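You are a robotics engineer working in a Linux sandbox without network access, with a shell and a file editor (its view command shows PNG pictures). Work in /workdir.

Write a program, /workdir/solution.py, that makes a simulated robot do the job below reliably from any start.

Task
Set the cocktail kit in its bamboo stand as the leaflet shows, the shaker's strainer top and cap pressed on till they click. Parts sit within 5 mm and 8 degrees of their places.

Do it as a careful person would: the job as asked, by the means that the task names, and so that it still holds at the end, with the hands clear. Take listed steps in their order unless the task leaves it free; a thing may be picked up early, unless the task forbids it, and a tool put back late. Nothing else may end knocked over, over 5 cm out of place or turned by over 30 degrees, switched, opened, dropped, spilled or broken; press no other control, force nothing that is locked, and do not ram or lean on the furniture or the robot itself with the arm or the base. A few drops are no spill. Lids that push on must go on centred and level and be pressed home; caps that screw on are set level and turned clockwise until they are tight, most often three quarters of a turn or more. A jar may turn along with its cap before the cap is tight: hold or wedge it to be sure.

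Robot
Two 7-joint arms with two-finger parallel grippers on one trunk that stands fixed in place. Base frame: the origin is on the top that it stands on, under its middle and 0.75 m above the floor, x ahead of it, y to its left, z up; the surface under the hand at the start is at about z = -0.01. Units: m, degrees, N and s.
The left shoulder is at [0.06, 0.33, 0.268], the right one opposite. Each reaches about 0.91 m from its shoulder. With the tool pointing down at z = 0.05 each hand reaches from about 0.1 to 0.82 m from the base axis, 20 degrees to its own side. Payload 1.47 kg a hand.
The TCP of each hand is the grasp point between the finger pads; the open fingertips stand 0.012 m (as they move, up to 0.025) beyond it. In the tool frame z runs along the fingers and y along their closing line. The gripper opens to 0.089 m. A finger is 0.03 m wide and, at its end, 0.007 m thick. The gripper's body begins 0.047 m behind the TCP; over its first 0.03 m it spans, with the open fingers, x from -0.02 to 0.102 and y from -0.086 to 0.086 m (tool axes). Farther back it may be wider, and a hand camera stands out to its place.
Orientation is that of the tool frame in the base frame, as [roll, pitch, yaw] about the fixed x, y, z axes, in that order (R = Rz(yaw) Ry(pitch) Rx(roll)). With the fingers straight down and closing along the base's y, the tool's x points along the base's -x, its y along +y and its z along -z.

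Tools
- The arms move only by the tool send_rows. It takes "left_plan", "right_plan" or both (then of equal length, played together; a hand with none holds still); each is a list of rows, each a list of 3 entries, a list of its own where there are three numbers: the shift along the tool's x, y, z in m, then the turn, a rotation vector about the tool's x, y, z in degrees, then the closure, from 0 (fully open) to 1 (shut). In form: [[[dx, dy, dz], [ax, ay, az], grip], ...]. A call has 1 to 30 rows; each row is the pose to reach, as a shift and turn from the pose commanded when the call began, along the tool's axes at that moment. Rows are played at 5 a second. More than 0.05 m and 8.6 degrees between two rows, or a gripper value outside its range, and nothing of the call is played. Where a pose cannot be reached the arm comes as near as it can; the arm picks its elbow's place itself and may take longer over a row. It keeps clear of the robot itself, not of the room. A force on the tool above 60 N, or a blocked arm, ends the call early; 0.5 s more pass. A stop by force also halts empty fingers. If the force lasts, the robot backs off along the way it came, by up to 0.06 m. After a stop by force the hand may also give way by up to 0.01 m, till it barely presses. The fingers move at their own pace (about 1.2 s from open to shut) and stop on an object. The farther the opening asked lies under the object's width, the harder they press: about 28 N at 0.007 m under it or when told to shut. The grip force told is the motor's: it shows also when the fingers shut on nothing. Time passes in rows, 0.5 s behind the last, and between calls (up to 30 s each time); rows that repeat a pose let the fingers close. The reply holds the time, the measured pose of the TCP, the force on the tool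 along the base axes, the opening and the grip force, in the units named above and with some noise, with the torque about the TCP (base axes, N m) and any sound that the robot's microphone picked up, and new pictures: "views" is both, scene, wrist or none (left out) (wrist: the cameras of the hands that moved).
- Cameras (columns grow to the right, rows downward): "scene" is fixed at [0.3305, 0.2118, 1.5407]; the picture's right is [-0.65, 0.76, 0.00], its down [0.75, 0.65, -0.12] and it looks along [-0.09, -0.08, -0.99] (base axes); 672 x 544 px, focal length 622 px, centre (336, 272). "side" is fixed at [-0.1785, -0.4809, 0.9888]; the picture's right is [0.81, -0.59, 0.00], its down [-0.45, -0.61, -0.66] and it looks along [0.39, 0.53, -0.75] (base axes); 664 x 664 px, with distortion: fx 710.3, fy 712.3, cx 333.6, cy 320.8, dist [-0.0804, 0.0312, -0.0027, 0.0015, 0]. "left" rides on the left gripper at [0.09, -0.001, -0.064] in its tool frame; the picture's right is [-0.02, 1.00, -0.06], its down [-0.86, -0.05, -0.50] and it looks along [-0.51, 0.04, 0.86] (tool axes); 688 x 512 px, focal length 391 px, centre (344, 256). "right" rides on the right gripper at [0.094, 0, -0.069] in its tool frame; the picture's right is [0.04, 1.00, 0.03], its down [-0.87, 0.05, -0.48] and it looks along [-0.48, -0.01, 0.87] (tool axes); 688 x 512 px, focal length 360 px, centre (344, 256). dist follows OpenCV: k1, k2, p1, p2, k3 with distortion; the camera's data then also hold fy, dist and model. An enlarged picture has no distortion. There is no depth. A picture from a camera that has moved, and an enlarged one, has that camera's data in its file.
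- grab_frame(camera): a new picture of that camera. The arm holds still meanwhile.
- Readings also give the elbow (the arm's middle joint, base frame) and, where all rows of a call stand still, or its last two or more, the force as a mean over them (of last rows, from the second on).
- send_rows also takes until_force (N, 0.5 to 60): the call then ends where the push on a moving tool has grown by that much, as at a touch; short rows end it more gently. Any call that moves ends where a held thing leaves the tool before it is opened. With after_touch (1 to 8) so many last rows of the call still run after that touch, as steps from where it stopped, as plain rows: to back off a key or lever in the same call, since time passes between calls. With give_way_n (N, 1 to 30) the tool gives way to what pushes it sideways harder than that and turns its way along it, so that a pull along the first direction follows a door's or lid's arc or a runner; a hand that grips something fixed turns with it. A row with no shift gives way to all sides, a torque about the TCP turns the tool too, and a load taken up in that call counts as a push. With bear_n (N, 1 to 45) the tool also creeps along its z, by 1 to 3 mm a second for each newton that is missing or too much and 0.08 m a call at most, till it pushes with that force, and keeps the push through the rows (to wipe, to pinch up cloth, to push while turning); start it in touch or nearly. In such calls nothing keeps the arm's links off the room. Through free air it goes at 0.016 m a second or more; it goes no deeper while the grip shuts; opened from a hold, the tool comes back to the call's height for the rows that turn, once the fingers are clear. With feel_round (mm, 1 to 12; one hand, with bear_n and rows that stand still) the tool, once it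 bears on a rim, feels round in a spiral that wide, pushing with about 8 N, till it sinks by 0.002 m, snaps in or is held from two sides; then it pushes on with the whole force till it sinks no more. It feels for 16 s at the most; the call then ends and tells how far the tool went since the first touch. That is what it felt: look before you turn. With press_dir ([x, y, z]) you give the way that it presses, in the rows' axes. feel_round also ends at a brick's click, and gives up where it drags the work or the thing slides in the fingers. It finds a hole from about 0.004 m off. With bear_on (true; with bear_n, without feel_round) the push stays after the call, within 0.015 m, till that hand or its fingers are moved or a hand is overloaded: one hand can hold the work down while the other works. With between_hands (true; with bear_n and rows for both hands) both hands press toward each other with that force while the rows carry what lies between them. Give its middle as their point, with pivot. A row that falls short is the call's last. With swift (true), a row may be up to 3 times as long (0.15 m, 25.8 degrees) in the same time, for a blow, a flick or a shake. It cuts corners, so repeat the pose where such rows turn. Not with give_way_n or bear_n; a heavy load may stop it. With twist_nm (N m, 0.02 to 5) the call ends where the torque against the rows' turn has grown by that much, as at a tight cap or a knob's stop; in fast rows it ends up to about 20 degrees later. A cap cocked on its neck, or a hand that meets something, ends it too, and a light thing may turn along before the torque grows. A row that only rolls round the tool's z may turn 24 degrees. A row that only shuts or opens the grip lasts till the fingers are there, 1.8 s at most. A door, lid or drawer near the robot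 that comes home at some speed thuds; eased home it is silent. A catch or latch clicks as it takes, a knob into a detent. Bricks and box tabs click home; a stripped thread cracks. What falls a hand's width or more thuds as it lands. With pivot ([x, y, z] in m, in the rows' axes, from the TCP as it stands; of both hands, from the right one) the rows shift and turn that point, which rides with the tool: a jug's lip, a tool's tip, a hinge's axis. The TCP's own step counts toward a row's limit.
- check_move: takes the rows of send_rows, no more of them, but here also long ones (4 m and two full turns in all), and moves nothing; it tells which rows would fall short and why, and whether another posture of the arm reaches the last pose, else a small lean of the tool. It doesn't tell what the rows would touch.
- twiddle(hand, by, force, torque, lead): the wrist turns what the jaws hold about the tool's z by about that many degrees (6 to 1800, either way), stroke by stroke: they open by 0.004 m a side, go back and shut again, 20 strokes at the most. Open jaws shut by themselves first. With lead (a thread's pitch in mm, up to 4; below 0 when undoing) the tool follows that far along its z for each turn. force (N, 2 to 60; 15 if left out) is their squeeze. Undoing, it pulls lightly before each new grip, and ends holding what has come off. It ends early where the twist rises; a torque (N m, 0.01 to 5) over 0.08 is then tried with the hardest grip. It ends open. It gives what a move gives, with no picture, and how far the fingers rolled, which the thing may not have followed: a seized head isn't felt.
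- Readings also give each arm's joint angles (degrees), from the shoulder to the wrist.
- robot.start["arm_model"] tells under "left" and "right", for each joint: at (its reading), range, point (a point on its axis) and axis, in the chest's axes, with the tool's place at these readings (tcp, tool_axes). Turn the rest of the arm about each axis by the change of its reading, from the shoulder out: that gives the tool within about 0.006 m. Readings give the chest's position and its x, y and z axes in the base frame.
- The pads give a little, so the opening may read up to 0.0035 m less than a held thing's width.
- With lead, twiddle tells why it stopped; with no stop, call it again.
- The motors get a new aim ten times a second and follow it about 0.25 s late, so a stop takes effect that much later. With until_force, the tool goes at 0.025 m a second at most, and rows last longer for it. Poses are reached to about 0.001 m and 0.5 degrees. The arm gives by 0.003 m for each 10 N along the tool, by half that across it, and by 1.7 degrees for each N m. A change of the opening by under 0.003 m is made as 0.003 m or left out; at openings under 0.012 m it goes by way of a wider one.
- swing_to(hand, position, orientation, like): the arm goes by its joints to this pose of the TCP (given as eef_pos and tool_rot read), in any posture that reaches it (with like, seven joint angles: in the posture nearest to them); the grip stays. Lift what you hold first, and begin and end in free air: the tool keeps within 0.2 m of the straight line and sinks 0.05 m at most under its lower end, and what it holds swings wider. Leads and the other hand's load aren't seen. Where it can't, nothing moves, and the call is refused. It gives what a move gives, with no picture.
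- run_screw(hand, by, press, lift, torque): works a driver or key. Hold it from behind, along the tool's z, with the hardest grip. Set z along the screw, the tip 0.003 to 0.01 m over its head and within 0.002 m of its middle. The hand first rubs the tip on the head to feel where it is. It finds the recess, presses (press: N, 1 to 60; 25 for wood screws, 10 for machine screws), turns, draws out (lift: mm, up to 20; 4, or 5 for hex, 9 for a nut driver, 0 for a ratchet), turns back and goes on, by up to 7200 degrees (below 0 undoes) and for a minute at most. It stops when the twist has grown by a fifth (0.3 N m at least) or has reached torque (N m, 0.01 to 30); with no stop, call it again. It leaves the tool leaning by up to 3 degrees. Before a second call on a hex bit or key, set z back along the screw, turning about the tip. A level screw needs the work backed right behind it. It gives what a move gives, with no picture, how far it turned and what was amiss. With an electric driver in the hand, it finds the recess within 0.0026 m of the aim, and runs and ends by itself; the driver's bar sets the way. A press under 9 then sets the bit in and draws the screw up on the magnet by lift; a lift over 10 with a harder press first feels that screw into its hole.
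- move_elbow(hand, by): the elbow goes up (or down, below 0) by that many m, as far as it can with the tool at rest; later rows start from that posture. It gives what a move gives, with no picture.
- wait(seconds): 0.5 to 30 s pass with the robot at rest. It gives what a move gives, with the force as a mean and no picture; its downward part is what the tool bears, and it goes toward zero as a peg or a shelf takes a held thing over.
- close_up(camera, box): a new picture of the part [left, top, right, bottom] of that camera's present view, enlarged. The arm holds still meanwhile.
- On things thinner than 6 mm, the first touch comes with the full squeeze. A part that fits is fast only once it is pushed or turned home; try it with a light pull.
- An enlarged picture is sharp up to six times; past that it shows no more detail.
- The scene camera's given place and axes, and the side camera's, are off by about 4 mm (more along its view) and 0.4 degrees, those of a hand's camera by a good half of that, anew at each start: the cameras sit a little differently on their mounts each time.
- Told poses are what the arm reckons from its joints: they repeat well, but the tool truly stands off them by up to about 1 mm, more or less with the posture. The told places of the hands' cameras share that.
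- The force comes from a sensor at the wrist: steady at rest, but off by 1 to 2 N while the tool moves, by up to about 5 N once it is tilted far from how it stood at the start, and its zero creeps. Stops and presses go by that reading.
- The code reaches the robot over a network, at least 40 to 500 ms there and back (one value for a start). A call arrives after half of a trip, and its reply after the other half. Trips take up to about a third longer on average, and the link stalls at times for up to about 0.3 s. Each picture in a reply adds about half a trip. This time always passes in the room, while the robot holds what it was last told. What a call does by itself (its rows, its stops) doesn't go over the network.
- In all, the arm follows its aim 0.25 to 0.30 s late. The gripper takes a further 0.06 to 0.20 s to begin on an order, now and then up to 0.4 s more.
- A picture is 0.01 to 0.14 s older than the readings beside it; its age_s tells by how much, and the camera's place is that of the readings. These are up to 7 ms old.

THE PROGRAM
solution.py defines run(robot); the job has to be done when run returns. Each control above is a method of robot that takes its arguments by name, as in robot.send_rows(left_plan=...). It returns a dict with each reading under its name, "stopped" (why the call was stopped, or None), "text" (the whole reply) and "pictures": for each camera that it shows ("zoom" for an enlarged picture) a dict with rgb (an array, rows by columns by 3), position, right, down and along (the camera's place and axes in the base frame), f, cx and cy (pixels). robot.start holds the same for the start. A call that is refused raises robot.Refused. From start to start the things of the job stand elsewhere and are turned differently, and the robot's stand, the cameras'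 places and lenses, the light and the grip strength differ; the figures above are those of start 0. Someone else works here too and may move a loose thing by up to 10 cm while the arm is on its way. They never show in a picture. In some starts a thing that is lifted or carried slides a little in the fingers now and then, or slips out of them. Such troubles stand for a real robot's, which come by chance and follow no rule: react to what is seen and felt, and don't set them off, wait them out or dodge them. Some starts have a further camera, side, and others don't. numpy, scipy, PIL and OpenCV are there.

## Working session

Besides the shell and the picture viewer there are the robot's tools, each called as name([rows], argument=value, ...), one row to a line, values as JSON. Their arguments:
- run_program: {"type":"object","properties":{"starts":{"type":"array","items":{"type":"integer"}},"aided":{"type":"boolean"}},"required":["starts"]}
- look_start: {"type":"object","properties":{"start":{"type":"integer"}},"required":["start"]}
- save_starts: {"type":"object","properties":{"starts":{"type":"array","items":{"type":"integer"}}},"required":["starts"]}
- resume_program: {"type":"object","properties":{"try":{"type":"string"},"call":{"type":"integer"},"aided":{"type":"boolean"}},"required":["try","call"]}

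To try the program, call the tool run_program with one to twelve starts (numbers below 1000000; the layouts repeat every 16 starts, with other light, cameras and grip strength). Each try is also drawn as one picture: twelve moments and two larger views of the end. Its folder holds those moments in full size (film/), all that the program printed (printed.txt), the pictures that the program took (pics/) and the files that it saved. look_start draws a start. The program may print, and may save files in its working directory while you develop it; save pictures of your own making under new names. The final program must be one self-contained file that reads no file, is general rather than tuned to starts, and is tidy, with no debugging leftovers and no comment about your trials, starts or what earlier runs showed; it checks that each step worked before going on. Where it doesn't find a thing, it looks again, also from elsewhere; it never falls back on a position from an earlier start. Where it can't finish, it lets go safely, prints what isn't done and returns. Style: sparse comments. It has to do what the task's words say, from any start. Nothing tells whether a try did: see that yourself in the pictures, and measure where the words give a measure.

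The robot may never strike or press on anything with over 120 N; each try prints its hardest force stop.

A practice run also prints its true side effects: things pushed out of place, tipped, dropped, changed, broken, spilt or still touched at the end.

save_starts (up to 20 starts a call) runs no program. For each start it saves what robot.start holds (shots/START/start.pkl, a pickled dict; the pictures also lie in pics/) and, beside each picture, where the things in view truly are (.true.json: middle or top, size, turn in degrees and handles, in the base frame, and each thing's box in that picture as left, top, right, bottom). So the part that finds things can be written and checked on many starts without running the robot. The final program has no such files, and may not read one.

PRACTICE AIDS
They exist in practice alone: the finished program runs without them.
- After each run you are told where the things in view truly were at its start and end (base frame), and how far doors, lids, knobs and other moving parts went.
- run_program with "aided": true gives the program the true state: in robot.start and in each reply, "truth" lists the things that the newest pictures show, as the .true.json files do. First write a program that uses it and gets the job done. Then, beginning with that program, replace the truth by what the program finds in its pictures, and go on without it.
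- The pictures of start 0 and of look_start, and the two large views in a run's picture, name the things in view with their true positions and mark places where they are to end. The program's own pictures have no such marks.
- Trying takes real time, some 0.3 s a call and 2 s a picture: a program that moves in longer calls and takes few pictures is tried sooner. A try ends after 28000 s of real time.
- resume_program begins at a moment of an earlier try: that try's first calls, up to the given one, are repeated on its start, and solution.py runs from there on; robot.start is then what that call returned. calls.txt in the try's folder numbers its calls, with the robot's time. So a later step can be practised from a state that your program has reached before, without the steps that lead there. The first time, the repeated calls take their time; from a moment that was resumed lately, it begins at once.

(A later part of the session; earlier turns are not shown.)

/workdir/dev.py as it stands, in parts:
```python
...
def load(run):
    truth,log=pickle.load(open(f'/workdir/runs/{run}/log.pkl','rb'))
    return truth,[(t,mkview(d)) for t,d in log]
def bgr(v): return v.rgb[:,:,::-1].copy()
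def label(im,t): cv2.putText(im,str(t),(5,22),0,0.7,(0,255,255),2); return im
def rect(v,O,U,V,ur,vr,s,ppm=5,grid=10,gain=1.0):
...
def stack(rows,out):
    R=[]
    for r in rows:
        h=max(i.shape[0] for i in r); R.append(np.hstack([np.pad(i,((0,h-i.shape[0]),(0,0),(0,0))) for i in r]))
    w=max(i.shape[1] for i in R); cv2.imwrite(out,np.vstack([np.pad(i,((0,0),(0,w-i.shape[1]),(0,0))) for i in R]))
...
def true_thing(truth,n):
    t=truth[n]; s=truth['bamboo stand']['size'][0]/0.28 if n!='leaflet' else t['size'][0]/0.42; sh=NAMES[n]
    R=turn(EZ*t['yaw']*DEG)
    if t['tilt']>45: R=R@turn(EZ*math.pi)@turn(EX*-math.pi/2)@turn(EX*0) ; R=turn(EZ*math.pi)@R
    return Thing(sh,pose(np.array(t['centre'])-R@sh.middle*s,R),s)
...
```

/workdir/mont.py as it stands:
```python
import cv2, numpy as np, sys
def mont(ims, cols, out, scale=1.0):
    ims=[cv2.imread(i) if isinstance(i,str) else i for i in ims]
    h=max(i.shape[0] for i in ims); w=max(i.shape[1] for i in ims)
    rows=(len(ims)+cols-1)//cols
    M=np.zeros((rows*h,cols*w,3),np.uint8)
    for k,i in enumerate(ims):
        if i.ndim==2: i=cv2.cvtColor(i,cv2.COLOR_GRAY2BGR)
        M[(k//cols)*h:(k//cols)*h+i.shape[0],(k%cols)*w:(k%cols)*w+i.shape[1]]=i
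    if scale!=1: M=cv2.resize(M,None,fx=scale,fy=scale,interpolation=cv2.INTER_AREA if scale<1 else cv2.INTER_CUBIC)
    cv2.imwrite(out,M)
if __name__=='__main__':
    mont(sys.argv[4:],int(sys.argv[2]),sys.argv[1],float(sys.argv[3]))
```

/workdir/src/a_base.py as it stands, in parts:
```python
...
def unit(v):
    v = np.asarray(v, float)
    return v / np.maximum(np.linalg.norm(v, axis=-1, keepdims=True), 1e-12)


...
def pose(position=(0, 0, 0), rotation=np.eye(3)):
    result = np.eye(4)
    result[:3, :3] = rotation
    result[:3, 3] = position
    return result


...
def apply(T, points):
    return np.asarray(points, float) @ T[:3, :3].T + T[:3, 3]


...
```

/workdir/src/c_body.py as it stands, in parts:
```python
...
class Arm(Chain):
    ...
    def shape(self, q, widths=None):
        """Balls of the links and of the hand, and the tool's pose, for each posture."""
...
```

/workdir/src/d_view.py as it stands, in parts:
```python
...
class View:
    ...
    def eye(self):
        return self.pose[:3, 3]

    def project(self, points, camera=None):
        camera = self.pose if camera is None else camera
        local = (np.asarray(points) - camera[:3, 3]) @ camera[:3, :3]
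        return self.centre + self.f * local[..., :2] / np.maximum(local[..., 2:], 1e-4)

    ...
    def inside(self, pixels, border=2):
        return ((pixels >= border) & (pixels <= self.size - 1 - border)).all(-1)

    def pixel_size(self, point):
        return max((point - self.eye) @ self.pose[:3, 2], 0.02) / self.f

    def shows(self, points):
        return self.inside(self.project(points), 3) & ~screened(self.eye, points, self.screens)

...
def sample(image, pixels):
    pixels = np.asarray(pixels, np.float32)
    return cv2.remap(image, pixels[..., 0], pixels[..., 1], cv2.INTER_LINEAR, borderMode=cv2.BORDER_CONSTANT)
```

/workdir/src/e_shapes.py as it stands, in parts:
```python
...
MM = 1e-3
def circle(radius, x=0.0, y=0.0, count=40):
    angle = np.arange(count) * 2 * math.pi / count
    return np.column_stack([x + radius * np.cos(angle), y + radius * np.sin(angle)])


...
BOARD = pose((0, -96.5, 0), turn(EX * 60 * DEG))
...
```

run_program(starts=[16,17,18,19,20,21,22,23,24,25,26,27], aided=true)

```text
start 16: the program ran to its end; ended at 62 s after 50 calls; force stops 0; side effects: none; picture: runs/010_start16/film.png
truly, at the start (base frame, m): bamboo stand middle [0.273, 0.075, 0.014], turned -85.0 degrees; shaker tin middle [0.45, -0.045, 0.042], turned 96.0 degrees; copper jigger middle [0.144, 0.208, 0.033], turned 58.0 degrees; muddler middle [0.297, -0.181, 0.013], turned -81.0 degrees; bar spoon middle [0.314, -0.229, 0.006], turned -81.0 degrees; cocktail strainer middle [0.316, -0.298, 0.01], turned -86.0 degrees; flat bottle opener middle [0.347, -0.391, 0.005], turned -63.0 degrees; strainer top middle [0.263, 0.396, 0.016], turned 72.0 degrees; shaker cap middle [0.418, 0.231, 0.002], turned 168.0 degrees; leaflet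 middle [0.555, 0.395, 0.127], turned -83.0 degrees; tool rest middle [0.324, -0.28, 0.001], turned -81.0 degrees
truly, at the end (base frame, m): bamboo stand middle [0.273, 0.075, 0.014], turned -85.0 degrees; shaker tin middle [0.45, -0.045, 0.042], turned 96.0 degrees; copper jigger middle [0.144, 0.208, 0.033], turned 58.0 degrees; muddler middle [0.297, -0.181, 0.013], turned -81.0 degrees; bar spoon middle [0.314, -0.229, 0.006], turned -81.0 degrees; cocktail strainer middle [0.316, -0.298, 0.01], turned -86.0 degrees; flat bottle opener middle [0.347, -0.391, 0.005], turned -63.0 degrees; strainer top middle [0.263, 0.396, 0.016], turned 72.0 degrees; shaker cap middle [0.418, 0.231, 0.002], turned 168.0 degrees

start 17: the program ran to its end; ended at 84 s after 49 calls; force stops 0; side effects: none; picture: runs/010_start17/film.png
truly, at the start (base frame, m): bamboo stand middle [0.453, 0.006, 0.017], turned 160.0 degrees; shaker tin middle [0.29, 0.135, 0.046], turned 104.0 degrees; copper jigger middle [0.29, 0.41, 0.038], turned 129.0 degrees; muddler middle [0.307, -0.161, 0.017], turned -96.0 degrees; bar spoon middle [0.314, -0.217, 0.01], turned -96.0 degrees; cocktail strainer middle [0.304, -0.289, 0.014], turned -96.0 degrees; flat bottle opener middle [0.293, -0.376, 0.009], turned -87.0 degrees; strainer top middle [0.136, 0.062, 0.02], turned 36.0 degrees; shaker cap middle [0.298, 0.231, 0.005], turned 42.0 degrees; tool rest middle [0.307, -0.269, 0.005], turned -96.0 degrees; leaflet middle [0.568, 0.448, 0.127], turned -96.0 degrees
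truly, at the end (base frame, m): bamboo stand middle [0.453, 0.006, 0.017], turned 160.0 degrees; shaker tin middle [0.29, 0.135, 0.046], turned 104.0 degrees; copper jigger middle [0.29, 0.41, 0.038], turned 129.0 degrees; muddler middle [0.307, -0.161, 0.017], turned -96.0 degrees; bar spoon middle [0.314, -0.217, 0.01], turned -96.0 degrees; cocktail strainer middle [0.304, -0.289, 0.014], turned -96.0 degrees; flat bottle opener middle [0.293, -0.376, 0.009], turned -87.0 degrees; strainer top middle [0.136, 0.062, 0.02], turned 36.0 degrees; shaker cap middle [0.298, 0.231, 0.005], turned 42.0 degrees

start 18: the program ran to its end; ended at 75 s after 50 calls; force stops 0; side effects: none; picture: runs/010_start18/film.png
truly, at the start (base frame, m): bamboo stand middle [0.243, 0.102, 0.02], turned -4.0 degrees; shaker tin middle [0.262, -0.084, 0.046], turned -52.0 degrees; copper jigger middle [0.222, 0.399, 0.038], turned -90.0 degrees; muddler middle [0.433, -0.184, 0.019], turned -84.0 degrees; bar spoon middle [0.449, -0.231, 0.013], turned -84.0 degrees; cocktail strainer middle [0.458, -0.289, 0.016], turned -87.0 degrees; flat bottle opener middle [0.473, -0.381, 0.012], turned -91.0 degrees; strainer top middle [0.206, 0.283, 0.021], turned 108.0 degrees; shaker cap middle [0.287, 0.292, 0.008], turned -2.0 degrees; leaflet middle [0.58, 0.261, 0.132], turned -84.0 degrees; tool rest middle [0.453, -0.279, 0.008], turned -84.0 degrees
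truly, at the end (base frame, m): bamboo stand middle [0.243, 0.102, 0.02], turned -4.0 degrees; shaker tin middle [0.262, -0.084, 0.046], turned -52.0 degrees; copper jigger middle [0.222, 0.399, 0.038], turned -90.0 degrees; muddler middle [0.433, -0.184, 0.019], turned -84.0 degrees; bar spoon middle [0.449, -0.231, 0.013], turned -84.0 degrees; cocktail strainer middle [0.458, -0.289, 0.016], turned -87.0 degrees; flat bottle opener middle [0.473, -0.381, 0.012], turned -91.0 degrees; strainer top middle [0.206, 0.283, 0.021], turned 108.0 degrees; shaker cap middle [0.287, 0.292, 0.008], turned -2.0 degrees

start 19: the program ran to its end; ended at 70 s after 49 calls; force stops 0; side effects: none; picture: runs/010_start19/film.png
truly, at the start (base frame, m): bamboo stand middle [0.416, -0.028, 0.023], turned -153.0 degrees; shaker tin middle [0.463, -0.229, 0.051], turned 92.0 degrees; copper jigger middle [0.554, -0.142, 0.042], turned 40.0 degrees; muddler middle [0.258, 0.034, 0.022], turned 98.0 degrees; bar spoon middle [0.238, 0.082, 0.016], turned 98.0 degrees; cocktail strainer middle [0.221, 0.158, 0.019], turned 97.0 degrees; flat bottle opener middle [0.215, 0.236, 0.014], turned 103.0 degrees; strainer top middle [0.205, -0.146, 0.025], turned -142.0 degrees; shaker cap middle [0.346, -0.321, 0.011], turned -109.0 degrees; tool rest middle [0.232, 0.132, 0.011], turned 98.0 degrees
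truly, at the end (base frame, m): bamboo stand middle [0.416, -0.028, 0.023], turned -153.0 degrees; shaker tin middle [0.463, -0.229, 0.051], turned 92.0 degrees; copper jigger middle [0.554, -0.142, 0.042], turned 40.0 degrees; muddler middle [0.258, 0.034, 0.022], turned 98.0 degrees; bar spoon middle [0.238, 0.082, 0.016], turned 98.0 degrees; cocktail strainer middle [0.221, 0.158, 0.019], turned 97.0 degrees; flat bottle opener middle [0.215, 0.236, 0.014], turned 103.0 degrees; strainer top middle [0.205, -0.146, 0.025], turned -142.0 degrees; shaker cap middle [0.346, -0.321, 0.011], turned -109.0 degrees

start 20: the program ran to its end; ended at 60 s after 49 calls; force stops 0; side effects: none; picture: runs/010_start20/film.png
truly, at the start (base frame, m): bamboo stand middle [0.252, 0.083, 0.023], turned -9.0 degrees; shaker tin middle [0.436, 0.3, 0.051], turned -96.0 degrees; copper jigger middle [0.344, 0.296, 0.042], turned -43.0 degrees; muddler middle [0.326, -0.159, 0.022], turned -128.0 degrees; bar spoon middle [0.304, -0.206, 0.015], turned -128.0 degrees; cocktail strainer middle [0.26, -0.261, 0.019], turned -128.0 degrees; flat bottle opener middle [0.208, -0.318, 0.014], turned -142.0 degrees; strainer top middle [0.287, 0.431, 0.025], turned -69.0 degrees; shaker cap middle [0.23, 0.227, 0.011], turned -51.0 degrees; leaflet middle [0.628, 0.29, 0.14], turned -96.0 degrees; tool rest middle [0.272, -0.246, 0.01], turned -128.0 degrees
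truly, at the end (base frame, m): bamboo stand middle [0.252, 0.083, 0.023], turned -9.0 degrees; shaker tin middle [0.436, 0.3, 0.051], turned -96.0 degrees; copper jigger middle [0.344, 0.296, 0.042], turned -43.0 degrees; muddler middle [0.326, -0.159, 0.022], turned -128.0 degrees; bar spoon middle [0.304, -0.206, 0.015], turned -128.0 degrees; cocktail strainer middle [0.26, -0.261, 0.019], turned -128.0 degrees; flat bottle opener middle [0.208, -0.318, 0.014], turned -142.0 degrees; strainer top middle [0.287, 0.431, 0.025], turned -69.0 degrees; shaker cap middle [0.23, 0.227, 0.011], turned -51.0 degrees

start 21: the program ran to its end; ended at 57 s after 49 calls; force stops 0; side effects: none; picture: runs/010_start21/film.png
truly, at the start (base frame, m): bamboo stand middle [0.23, 0.118, 0.018], turned 178.0 degrees; shaker tin middle [0.469, 0.121, 0.047], turned 119.0 degrees; copper jigger middle [0.574, 0.193, 0.039], turned -85.0 degrees; muddler middle [0.282, -0.088, 0.017], turned -102.0 degrees; bar spoon middle [0.283, -0.143, 0.01], turned -102.0 degrees; cocktail strainer middle [0.257, -0.218, 0.014], turned -87.0 degrees; flat bottle opener middle [0.246, -0.307, 0.009], turned -119.0 degrees; strainer top middle [0.221, 0.324, 0.02], turned -126.0 degrees; shaker cap middle [0.317, 0.285, 0.005], turned -27.0 degrees; tool rest middle [0.271, -0.196, 0.005], turned -102.0 degrees; leaflet middle [0.658, 0.439, 0.117], turned -92.0 degrees
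truly, at the end (base frame, m): bamboo stand middle [0.23, 0.118, 0.018], turned 178.0 degrees; shaker tin middle [0.469, 0.121, 0.047], turned 119.0 degrees; copper jigger middle [0.574, 0.193, 0.039], turned -85.0 degrees; muddler middle [0.282, -0.088, 0.017], turned -102.0 degrees; bar spoon middle [0.283, -0.143, 0.01], turned -102.0 degrees; cocktail strainer middle [0.257, -0.218, 0.014], turned -87.0 degrees; flat bottle opener middle [0.246, -0.307, 0.009], turned -119.0 degrees; strainer top middle [0.221, 0.324, 0.02], turned -126.0 degrees; shaker cap middle [0.317, 0.285, 0.005], turned -27.0 degrees

start 22: the program ran to its end; ended at 68 s after 50 calls; force stops 0; side effects: none; picture: runs/010_start22/film.png
truly, at the start (base frame, m): bamboo stand middle [0.227, -0.027, 0.014], turned 60.0 degrees; shaker tin middle [0.404, 0.106, 0.042], turned 42.0 degrees; copper jigger middle [0.298, 0.222, 0.034], turned 172.0 degrees; muddler middle [0.252, -0.256, 0.014], turned -68.0 degrees; bar spoon middle [0.282, -0.298, 0.007], turned -68.0 degrees; cocktail strainer middle [0.306, -0.356, 0.011], turned -73.0 degrees; flat bottle opener middle [0.35, -0.434, 0.006], turned -73.0 degrees; strainer top middle [0.112, 0.204, 0.016], turned 75.0 degrees; shaker cap middle [0.367, 0.325, 0.003], turned -95.0 degrees; leaflet middle [0.596, 0.251, 0.131], turned -94.0 degrees; tool rest middle [0.3, -0.344, 0.002], turned -68.0 degrees
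truly, at the end (base frame, m): bamboo stand middle [0.227, -0.027, 0.014], turned 60.0 degrees; shaker tin middle [0.404, 0.106, 0.042], turned 42.0 degrees; copper jigger middle [0.298, 0.222, 0.034], turned 172.0 degrees; muddler middle [0.252, -0.256, 0.014], turned -68.0 degrees; bar spoon middle [0.282, -0.298, 0.007], turned -68.0 degrees; cocktail strainer middle [0.306, -0.356, 0.011], turned -73.0 degrees; flat bottle opener middle [0.35, -0.434, 0.006], turned -73.0 degrees; strainer top middle [0.112, 0.204, 0.016], turned 75.0 degrees; shaker cap middle [0.367, 0.325, 0.003], turned -95.0 degrees

start 23: the program ran to its end; ended at 69 s after 49 calls; force stops 0; side effects: none; picture: runs/010_start23/film.png
truly, at the start (base frame, m): bamboo stand middle [0.301, -0.007, 0.017], turned -45.0 degrees; shaker tin middle [0.22, 0.42, 0.044], turned -33.0 degrees; copper jigger middle [0.194, 0.278, 0.036], turned 5.0 degrees; muddler middle [0.229, -0.189, 0.016], turned -69.0 degrees; bar spoon middle [0.257, -0.23, 0.01], turned -69.0 degrees; cocktail strainer middle [0.282, -0.297, 0.014], turned -84.0 degrees; flat bottle opener middle [0.299, -0.368, 0.009], turned -83.0 degrees; strainer top middle [0.356, 0.334, 0.019], turned -17.0 degrees; shaker cap middle [0.244, 0.188, 0.006], turned 179.0 degrees; leaflet middle [0.624, 0.232, 0.131], turned -91.0 degrees; tool rest middle [0.273, -0.276, 0.005], turned -69.0 degrees
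truly, at the end (base frame, m): bamboo stand middle [0.301, -0.007, 0.017], turned -45.0 degrees; shaker tin middle [0.22, 0.42, 0.044], turned -33.0 degrees; copper jigger middle [0.194, 0.278, 0.036], turned 5.0 degrees; muddler middle [0.229, -0.189, 0.016], turned -69.0 degrees; bar spoon middle [0.257, -0.23, 0.01], turned -69.0 degrees; cocktail strainer middle [0.282, -0.297, 0.014], turned -84.0 degrees; flat bottle opener middle [0.299, -0.368, 0.009], turned -83.0 degrees; strainer top middle [0.356, 0.334, 0.019], turned -17.0 degrees; shaker cap middle [0.244, 0.188, 0.006], turned 179.0 degrees

start 24: the program ran to its end; ended at 80 s after 56 calls; force stops 0; side effects: none; picture: runs/010_start24/film.png
truly, at the start (base frame, m): bamboo stand middle [0.139, -0.142, 0.015], turned -175.0 degrees; shaker tin middle [0.395, -0.211, 0.042], turned -178.0 degrees; copper jigger middle [0.255, 0.047, 0.034], turned 173.0 degrees; muddler middle [0.366, -0.345, 0.014], turned -73.0 degrees; bar spoon middle [0.392, -0.389, 0.008], turned -73.0 degrees; cocktail strainer middle [0.397, -0.454, 0.011], turned -82.0 degrees; flat bottle opener middle [0.443, -0.536, 0.007], turned -87.0 degrees; strainer top middle [0.108, 0.088, 0.017], turned 159.0 degrees; shaker cap middle [0.25, 0.264, 0.004], turned -47.0 degrees; leaflet middle [0.51, 0.12, 0.135], turned -85.0 degrees; tool rest middle [0.405, -0.436, 0.003], turned -73.0 degrees
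truly, at the end (base frame, m): bamboo stand middle [0.139, -0.142, 0.015], turned -175.0 degrees; shaker tin middle [0.395, -0.211, 0.042], turned -178.0 degrees; copper jigger middle [0.255, 0.047, 0.034], turned 173.0 degrees; muddler middle [0.366, -0.345, 0.014], turned -73.0 degrees; bar spoon middle [0.392, -0.389, 0.008], turned -73.0 degrees; cocktail strainer middle [0.397, -0.454, 0.011], turned -82.0 degrees; flat bottle opener middle [0.443, -0.536, 0.007], turned -87.0 degrees; strainer top middle [0.108, 0.088, 0.017], turned 159.0 degrees; shaker cap middle [0.25, 0.264, 0.004], turned -47.0 degrees

start 25: the program ran to its end; ended at 61 s after 49 calls; force stops 0; side effects: none; picture: runs/010_start25/film.png
truly, at the start (base frame, m): bamboo stand middle [0.255, -0.062, 0.02], turned 23.0 degrees; shaker tin middle [0.306, 0.364, 0.047], turned -83.0 degrees; copper jigger middle [0.507, 0.268, 0.039], turned -133.0 degrees; muddler middle [0.354, -0.218, 0.019], turned -84.0 degrees; bar spoon middle [0.369, -0.273, 0.012], turned -75.0 degrees; cocktail strainer middle [0.378, -0.325, 0.016], turned -84.0 degrees; flat bottle opener middle [0.38, -0.417, 0.011], turned -79.0 degrees; strainer top middle [0.267, 0.081, 0.022], turned -104.0 degrees; shaker cap middle [0.09, 0.229, 0.008], turned -134.0 degrees; leaflet middle [0.634, 0.233, 0.124], turned -93.0 degrees; tool rest middle [0.376, -0.318, 0.007], turned -84.0 degrees
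truly, at the end (base frame, m): bamboo stand middle [0.255, -0.062, 0.02], turned 23.0 degrees; shaker tin middle [0.306, 0.364, 0.047], turned -83.0 degrees; copper jigger middle [0.507, 0.268, 0.039], turned -133.0 degrees; muddler middle [0.354, -0.218, 0.019], turned -84.0 degrees; bar spoon middle [0.369, -0.273, 0.012], turned -75.0 degrees; cocktail strainer middle [0.378, -0.325, 0.016], turned -84.0 degrees; flat bottle opener middle [0.38, -0.417, 0.011], turned -79.0 degrees; strainer top middle [0.267, 0.081, 0.022], turned -104.0 degrees; shaker cap middle [0.09, 0.229, 0.008], turned -134.0 degrees

start 26: the program ran to its end; ended at 58 s after 51 calls; force stops 0; side effects: none; picture: runs/010_start26/film.png
truly, at the start (base frame, m): bamboo stand middle [0.332, 0.056, 0.015], turned 13.0 degrees; shaker tin middle [0.274, 0.397, 0.043], turned -85.0 degrees; copper jigger middle [0.389, 0.354, 0.035], turned 102.0 degrees; muddler middle [0.262, -0.084, 0.014], turned -109.0 degrees; bar spoon middle [0.258, -0.138, 0.007], turned -109.0 degrees; cocktail strainer middle [0.235, -0.194, 0.011], turned -111.0 degrees; flat bottle opener middle [0.216, -0.285, 0.006], turned -120.0 degrees; strainer top middle [0.207, 0.249, 0.017], turned 165.0 degrees; shaker cap middle [0.163, 0.143, 0.003], turned 115.0 degrees; tool rest middle [0.24, -0.186, 0.002], turned -109.0 degrees; leaflet middle [0.531, 0.441, 0.128], turned -79.0 degrees
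truly, at the end (base frame, m): bamboo stand middle [0.332, 0.056, 0.015], turned 13.0 degrees; shaker tin middle [0.274, 0.397, 0.043], turned -85.0 degrees; copper jigger middle [0.389, 0.354, 0.035], turned 102.0 degrees; muddler middle [0.262, -0.084, 0.014], turned -109.0 degrees; bar spoon middle [0.258, -0.138, 0.007], turned -109.0 degrees; cocktail strainer middle [0.235, -0.194, 0.011], turned -111.0 degrees; flat bottle opener middle [0.216, -0.285, 0.006], turned -120.0 degrees; strainer top middle [0.207, 0.249, 0.017], turned 165.0 degrees; shaker cap middle [0.163, 0.143, 0.003], turned 115.0 degrees

start 27: the program ran to its end; ended at 63 s after 49 calls; force stops 0; side effects: none; picture: runs/010_start27/film.png
truly, at the start (base frame, m): bamboo stand middle [0.336, 0.034, 0.02], turned 96.0 degrees; shaker tin middle [0.289, 0.289, 0.049], turned 99.0 degrees; copper jigger middle [0.093, 0.182, 0.041], turned -65.0 degrees; muddler middle [0.22, -0.193, 0.019], turned -86.0 degrees; bar spoon middle [0.237, -0.246, 0.012], turned -86.0 degrees; cocktail strainer middle [0.239, -0.328, 0.016], turned -96.0 degrees; flat bottle opener middle [0.255, -0.409, 0.011], turned -72.0 degrees; strainer top middle [0.12, 0.018, 0.022], turned -101.0 degrees; shaker cap middle [0.28, 0.367, 0.007], turned -123.0 degrees; leaflet middle [0.582, 0.274, 0.132], turned -87.0 degrees; tool rest middle [0.241, -0.3, 0.007], turned -86.0 degrees
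truly, at the end (base frame, m): bamboo stand middle [0.336, 0.034, 0.02], turned 96.0 degrees; shaker tin middle [0.289, 0.289, 0.049], turned 99.0 degrees; copper jigger middle [0.093, 0.182, 0.041], turned -65.0 degrees; muddler middle [0.22, -0.193, 0.019], turned -86.0 degrees; bar spoon middle [0.237, -0.246, 0.012], turned -86.0 degrees; cocktail strainer middle [0.239, -0.328, 0.016], turned -96.0 degrees; flat bottle opener middle [0.255, -0.409, 0.011], turned -72.0 degrees; strainer top middle [0.12, 0.018, 0.022], turned -101.0 degrees; shaker cap middle [0.28, 0.367, 0.007], turned -123.0 degrees
```

run_program(starts=[28,29,30,31], aided=true)

```text
start 28: the program ran to its end; ended at 76 s after 50 calls; force stops 0; side effects: none; picture: runs/011_start28/film.png
truly, at the start (base frame, m): bamboo stand middle [0.336, 0.29, 0.015], turned 99.0 degrees; shaker tin middle [0.3, 0.522, 0.043], turned -94.0 degrees; copper jigger middle [0.214, 0.233, 0.035], turned -67.0 degrees; muddler middle [0.267, -0.023, 0.015], turned -100.0 degrees; bar spoon middle [0.27, -0.074, 0.008], turned -100.0 degrees; cocktail strainer middle [0.261, -0.145, 0.012], turned -108.0 degrees; flat bottle opener middle [0.233, -0.214, 0.007], turned -93.0 degrees; strainer top middle [0.093, 0.155, 0.017], turned -8.0 degrees; shaker cap middle [0.147, 0.24, 0.004], turned 19.0 degrees; leaflet middle [0.574, 0.487, 0.123], turned -89.0 degrees; tool rest middle [0.262, -0.122, 0.003], turned -100.0 degrees
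truly, at the end (base frame, m): bamboo stand middle [0.336, 0.29, 0.015], turned 99.0 degrees; shaker tin middle [0.3, 0.522, 0.043], turned -94.0 degrees; copper jigger middle [0.214, 0.233, 0.035], turned -67.0 degrees; muddler middle [0.267, -0.023, 0.015], turned -100.0 degrees; bar spoon middle [0.27, -0.074, 0.008], turned -100.0 degrees; cocktail strainer middle [0.261, -0.145, 0.012], turned -108.0 degrees; flat bottle opener middle [0.233, -0.214, 0.007], turned -93.0 degrees; strainer top middle [0.093, 0.155, 0.017], turned -8.0 degrees; shaker cap middle [0.147, 0.24, 0.004], turned 19.0 degrees

start 29: the program ran to its end; ended at 65 s after 52 calls; force stops 0; side effects: none; picture: runs/011_start29/film.png
truly, at the start (base frame, m): bamboo stand middle [0.245, -0.075, 0.02], turned -40.0 degrees; shaker tin middle [0.252, 0.289, 0.049], turned 69.0 degrees; copper jigger middle [0.375, 0.121, 0.04], turned 12.0 degrees; muddler middle [0.343, -0.284, 0.019], turned -90.0 degrees; bar spoon middle [0.359, -0.343, 0.012], turned -79.0 degrees; cocktail strainer middle [0.345, -0.418, 0.016], turned -74.0 degrees; flat bottle opener middle [0.348, -0.488, 0.011], turned -79.0 degrees; strainer top middle [0.4, 0.201, 0.022], turned 57.0 degrees; shaker cap middle [0.125, 0.21, 0.008], turned -12.0 degrees; tool rest middle [0.355, -0.389, 0.007], turned -90.0 degrees; leaflet middle [0.621, 0.112, 0.121], turned -88.0 degrees
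truly, at the end (base frame, m): bamboo stand middle [0.245, -0.075, 0.02], turned -40.0 degrees; shaker tin middle [0.252, 0.289, 0.049], turned 69.0 degrees; copper jigger middle [0.375, 0.121, 0.04], turned 12.0 degrees; muddler middle [0.343, -0.284, 0.019], turned -90.0 degrees; bar spoon middle [0.359, -0.343, 0.012], turned -79.0 degrees; cocktail strainer middle [0.345, -0.418, 0.016], turned -74.0 degrees; flat bottle opener middle [0.348, -0.488, 0.011], turned -79.0 degrees; strainer top middle [0.4, 0.201, 0.022], turned 57.0 degrees; shaker cap middle [0.125, 0.21, 0.008], turned -12.0 degrees

start 30: the program ran to its end; ended at 58 s after 50 calls; force stops 0; side effects: none; picture: runs/011_start30/film.png
truly, at the start (base frame, m): bamboo stand middle [0.501, -0.043, 0.019], turned 30.0 degrees; shaker tin middle [0.819, -0.293, 0.05], turned 25.0 degrees; copper jigger middle [0.432, -0.313, 0.04], turned -56.0 degrees; muddler middle [0.38, 0.084, 0.018], turned 167.0 degrees; bar spoon middle [0.322, 0.084, 0.011], turned 167.0 degrees; cocktail strainer middle [0.244, 0.11, 0.015], turned 175.0 degrees; flat bottle opener middle [0.152, 0.121, 0.009], turned 175.0 degrees; strainer top middle [0.596, -0.237, 0.021], turned -140.0 degrees; shaker cap middle [0.535, -0.397, 0.006], turned 8.0 degrees; tool rest middle [0.268, 0.097, 0.005], turned 167.0 degrees; leaflet middle [0.426, -0.556, 0.116], turned 142.0 degrees
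truly, at the end (base frame, m): bamboo stand middle [0.501, -0.043, 0.019], turned 30.0 degrees; shaker tin middle [0.819, -0.293, 0.05], turned 25.0 degrees; copper jigger middle [0.432, -0.313, 0.04], turned -56.0 degrees; muddler middle [0.38, 0.084, 0.018], turned 167.0 degrees; bar spoon middle [0.322, 0.084, 0.011], turned 167.0 degrees; cocktail strainer middle [0.244, 0.11, 0.015], turned 175.0 degrees; flat bottle opener middle [0.152, 0.121, 0.009], turned 175.0 degrees; strainer top middle [0.596, -0.237, 0.021], turned -140.0 degrees; shaker cap middle [0.535, -0.397, 0.006], turned 8.0 degrees

start 31: the program ran to its end; ended at 63 s after 50 calls; force stops 0; side effects: none; picture: runs/011_start31/film.png
truly, at the start (base frame, m): bamboo stand middle [0.233, 0.161, 0.015], turned 3.0 degrees; shaker tin middle [0.274, -0.141, 0.045], turned 32.0 degrees; copper jigger middle [0.437, 0.082, 0.036], turned -163.0 degrees; muddler middle [0.472, -0.075, 0.015], turned -111.0 degrees; bar spoon middle [0.465, -0.131, 0.008], turned -111.0 degrees; cocktail strainer middle [0.437, -0.201, 0.012], turned -111.0 degrees; flat bottle opener middle [0.415, -0.285, 0.006], turned -103.0 degrees; strainer top middle [0.441, 0.389, 0.017], turned 46.0 degrees; shaker cap middle [0.285, 0.322, 0.003], turned -138.0 degrees; tool rest middle [0.445, -0.182, 0.002], turned -111.0 degrees; leaflet middle [0.626, 0.281, 0.117], turned -96.0 degrees
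truly, at the end (base frame, m): bamboo stand middle [0.233, 0.161, 0.015], turned 3.0 degrees; shaker tin middle [0.274, -0.141, 0.045], turned 32.0 degrees; copper jigger middle [0.437, 0.082, 0.036], turned -163.0 degrees; muddler middle [0.472, -0.075, 0.015], turned -111.0 degrees; bar spoon middle [0.465, -0.131, 0.008], turned -111.0 degrees; cocktail strainer middle [0.437, -0.201, 0.012], turned -111.0 degrees; flat bottle opener middle [0.415, -0.285, 0.006], turned -103.0 degrees; strainer top middle [0.441, 0.389, 0.017], turned 46.0 degrees; shaker cap middle [0.285, 0.322, 0.003], turned -138.0 degrees
```

```bash
cd /workdir && cat >> dev.py <<'E'
def survey(n): return load(('010' if n<28 else '011')+f'_start{n}')
def keep(*a): pass
E
cat > /tmp/a.py <<'E'
from dev import *
ims=[]
for n in range(16,32):
    truth,L=survey(n)
    lf=true_thing(truth,'leaflet'); B=lf.pose@pose(BOARD[:3,3]*MM*lf.scale,BOARD[:3,:3])
    P=apply(B,np.array([(u,v,0) for u in range(-200,201,50) for v in range(100,280,40)])*MM*lf.scale)
    def q(v): return v.shows(P).mean()**4*max(unit(v.eye-lf.middle)@B[:3,2],0)/v.pixel_size(lf.middle)
    v=max((v for t,v in L),key=q)
    im=rect(v,B[:3,3],B[:3,0],B[:3,1],(-205,205),(95,280),lf.scale,ppm=1.15,grid=0)
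    im=np.clip(im*(230/np.percentile(im,80,axis=(0,1))),0,255).astype(np.uint8)
    ims.append(im)
stack([ims[i:i+4] for i in range(0,16,4)],'v/a.png')
truth,L=survey(22)
stack([[cv2.resize(label(bgr(v),t+' '+v.camera),None,fx=.55,fy=.55,interpolation=cv2.INTER_AREA) for t,v in L[i:i+4]] for i in range(0,12,4)],'v/b.png')
E
./py /tmp/a.py
```

```text
(no output)
```

View /workdir/v/a.png

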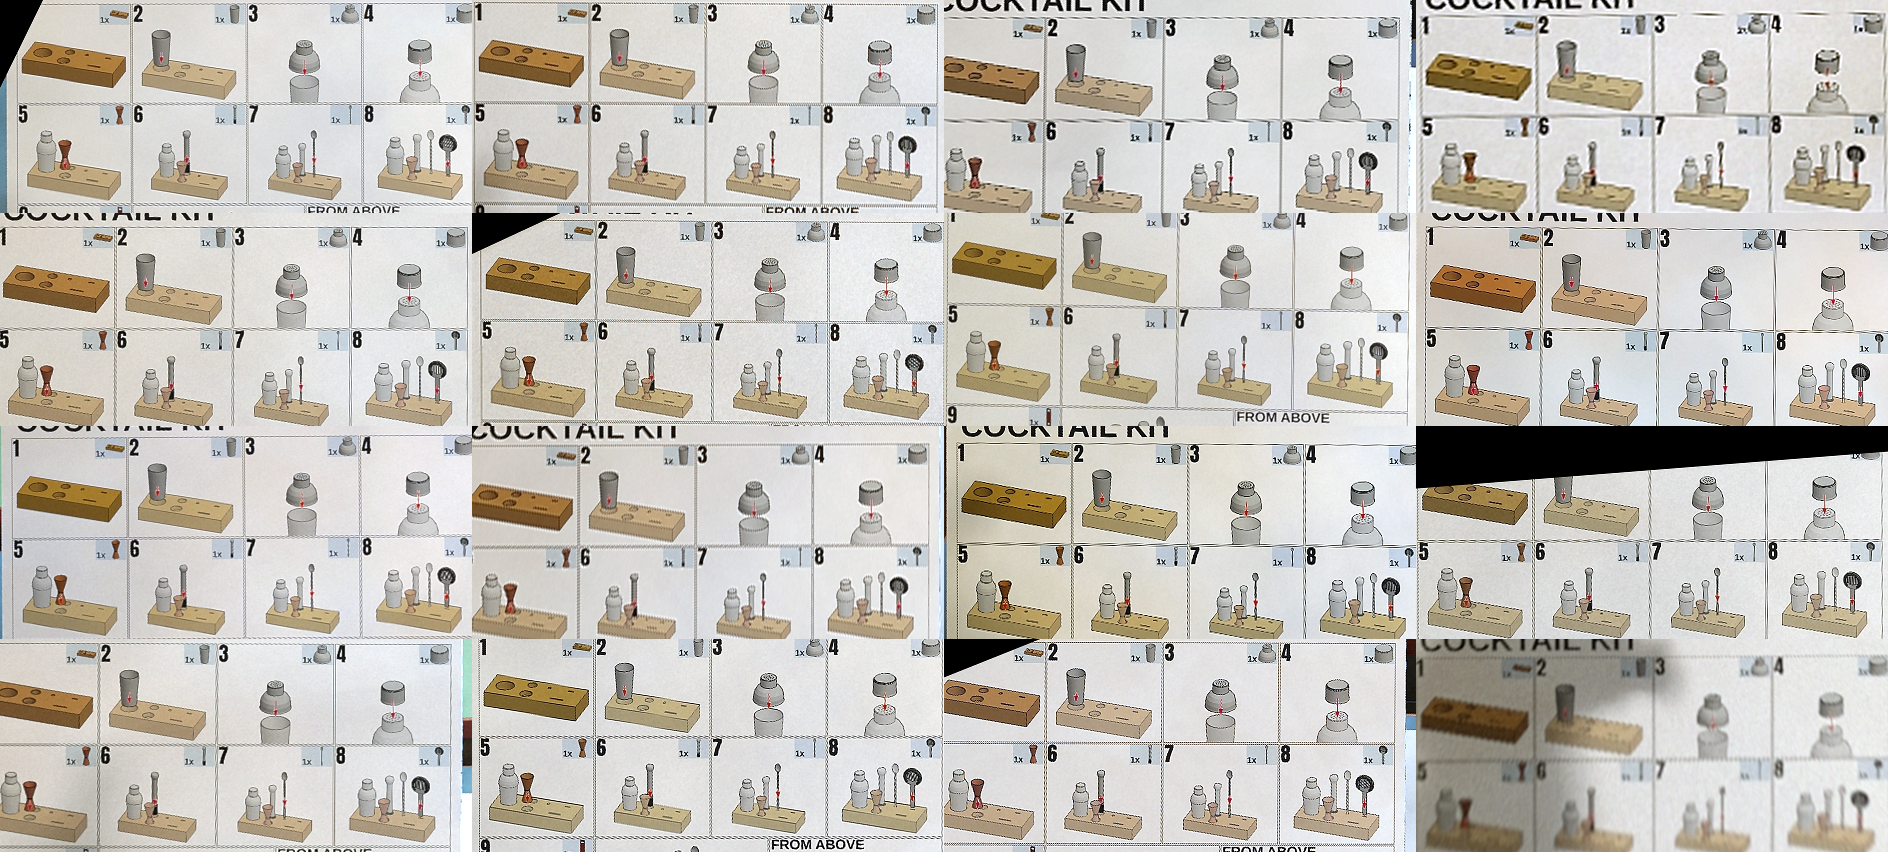

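View /workdir/v/b.png

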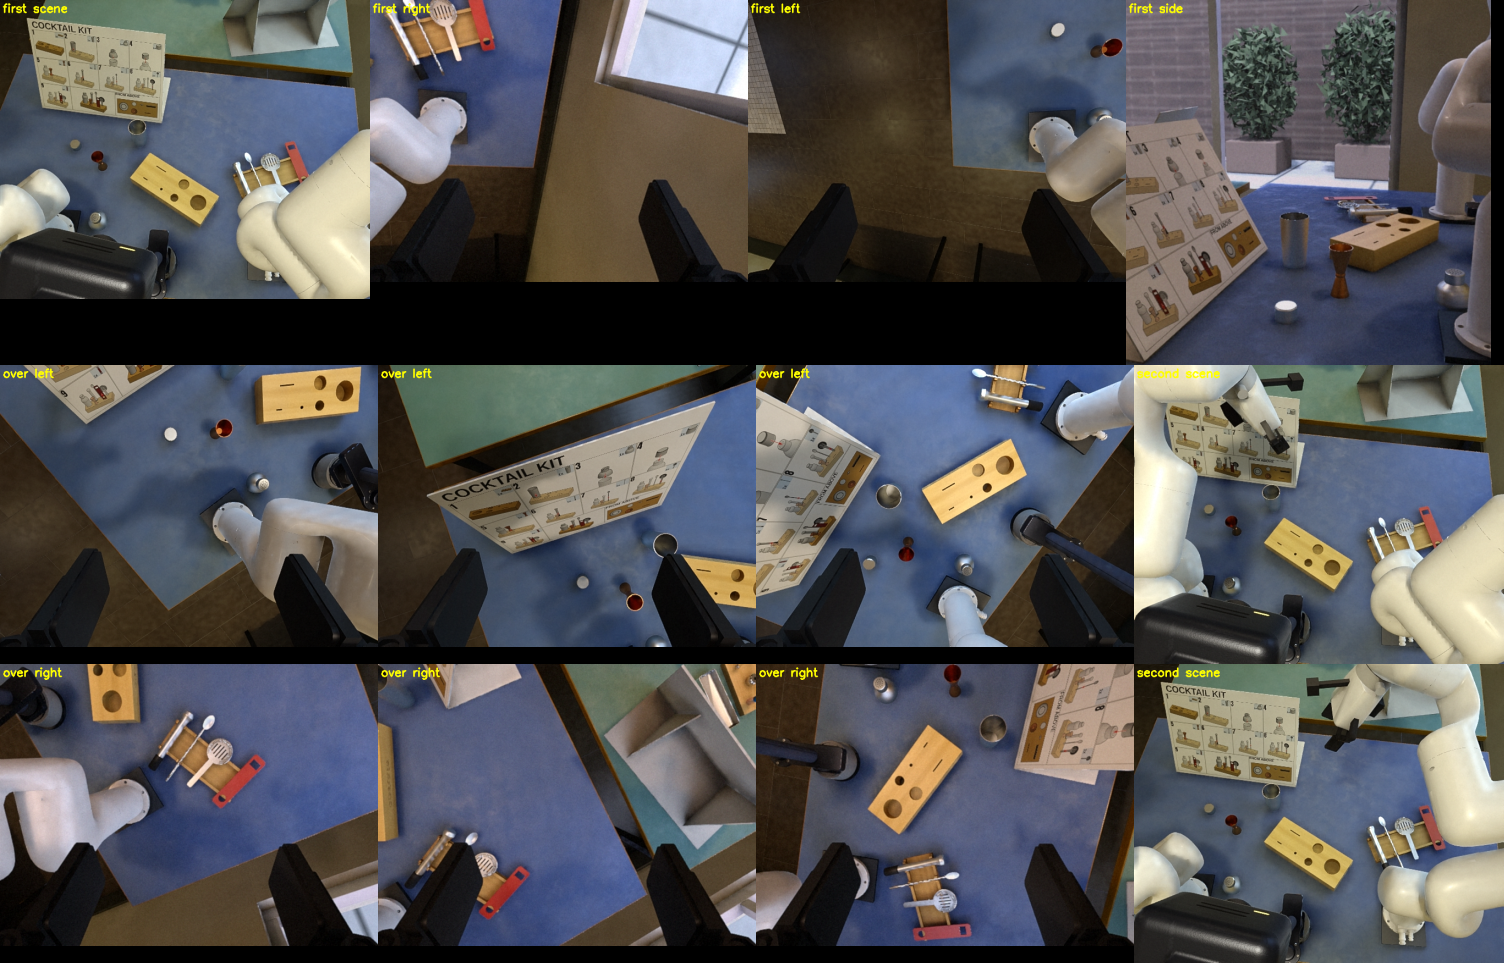

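```bash
cd /workdir && cat > /tmp/a.py <<'E'
from dev import *
import warnings; warnings.simplefilter('ignore')
ims=[]
xs=np.arange(1.3,-0.7,-0.006); ys=np.arange(1.3,-1.3,-0.006)
for n in range(16,32):
    truth,L=survey(n); z=true_thing(truth,'bamboo stand').pose[2,3]
    P=np.stack(np.broadcast_arrays(xs[:,None],ys[None],z),-1); S=[]
    for t,v in L:
        if t in('cal','leaflet') or v.eye[2]<0.4: continue
        im=sample(bgr(v),v.project(P)).astype(np.float32); ok=v.shows(P[::3,::3].reshape(-1,3)).reshape(P[::3,::3].shape[:2]); ok=np.kron(ok,np.ones((3,3),bool))[:len(xs),:len(ys)]&v.inside(v.project(P)); im[~ok]=np.nan; S.append(im)
    im=np.clip(np.nan_to_num(np.nanmedian(S,0))*1.5,0,255).astype(np.uint8)
    for x in np.arange(-.6,1.3,.2):
        for y in np.arange(-1.2,1.3,.2): cv2.circle(im,(int((1.3-y)/.006),int((1.3-x)/.006)),3 if abs(x)+abs(y)<.01 else 1,(0,255,255),-1)
    ims.append(label(im,n-16))
stack([ims[i:i+4] for i in range(0,16,4)],'v/a.png')
E
./py /tmp/a.py
```

```text
(no output)
```

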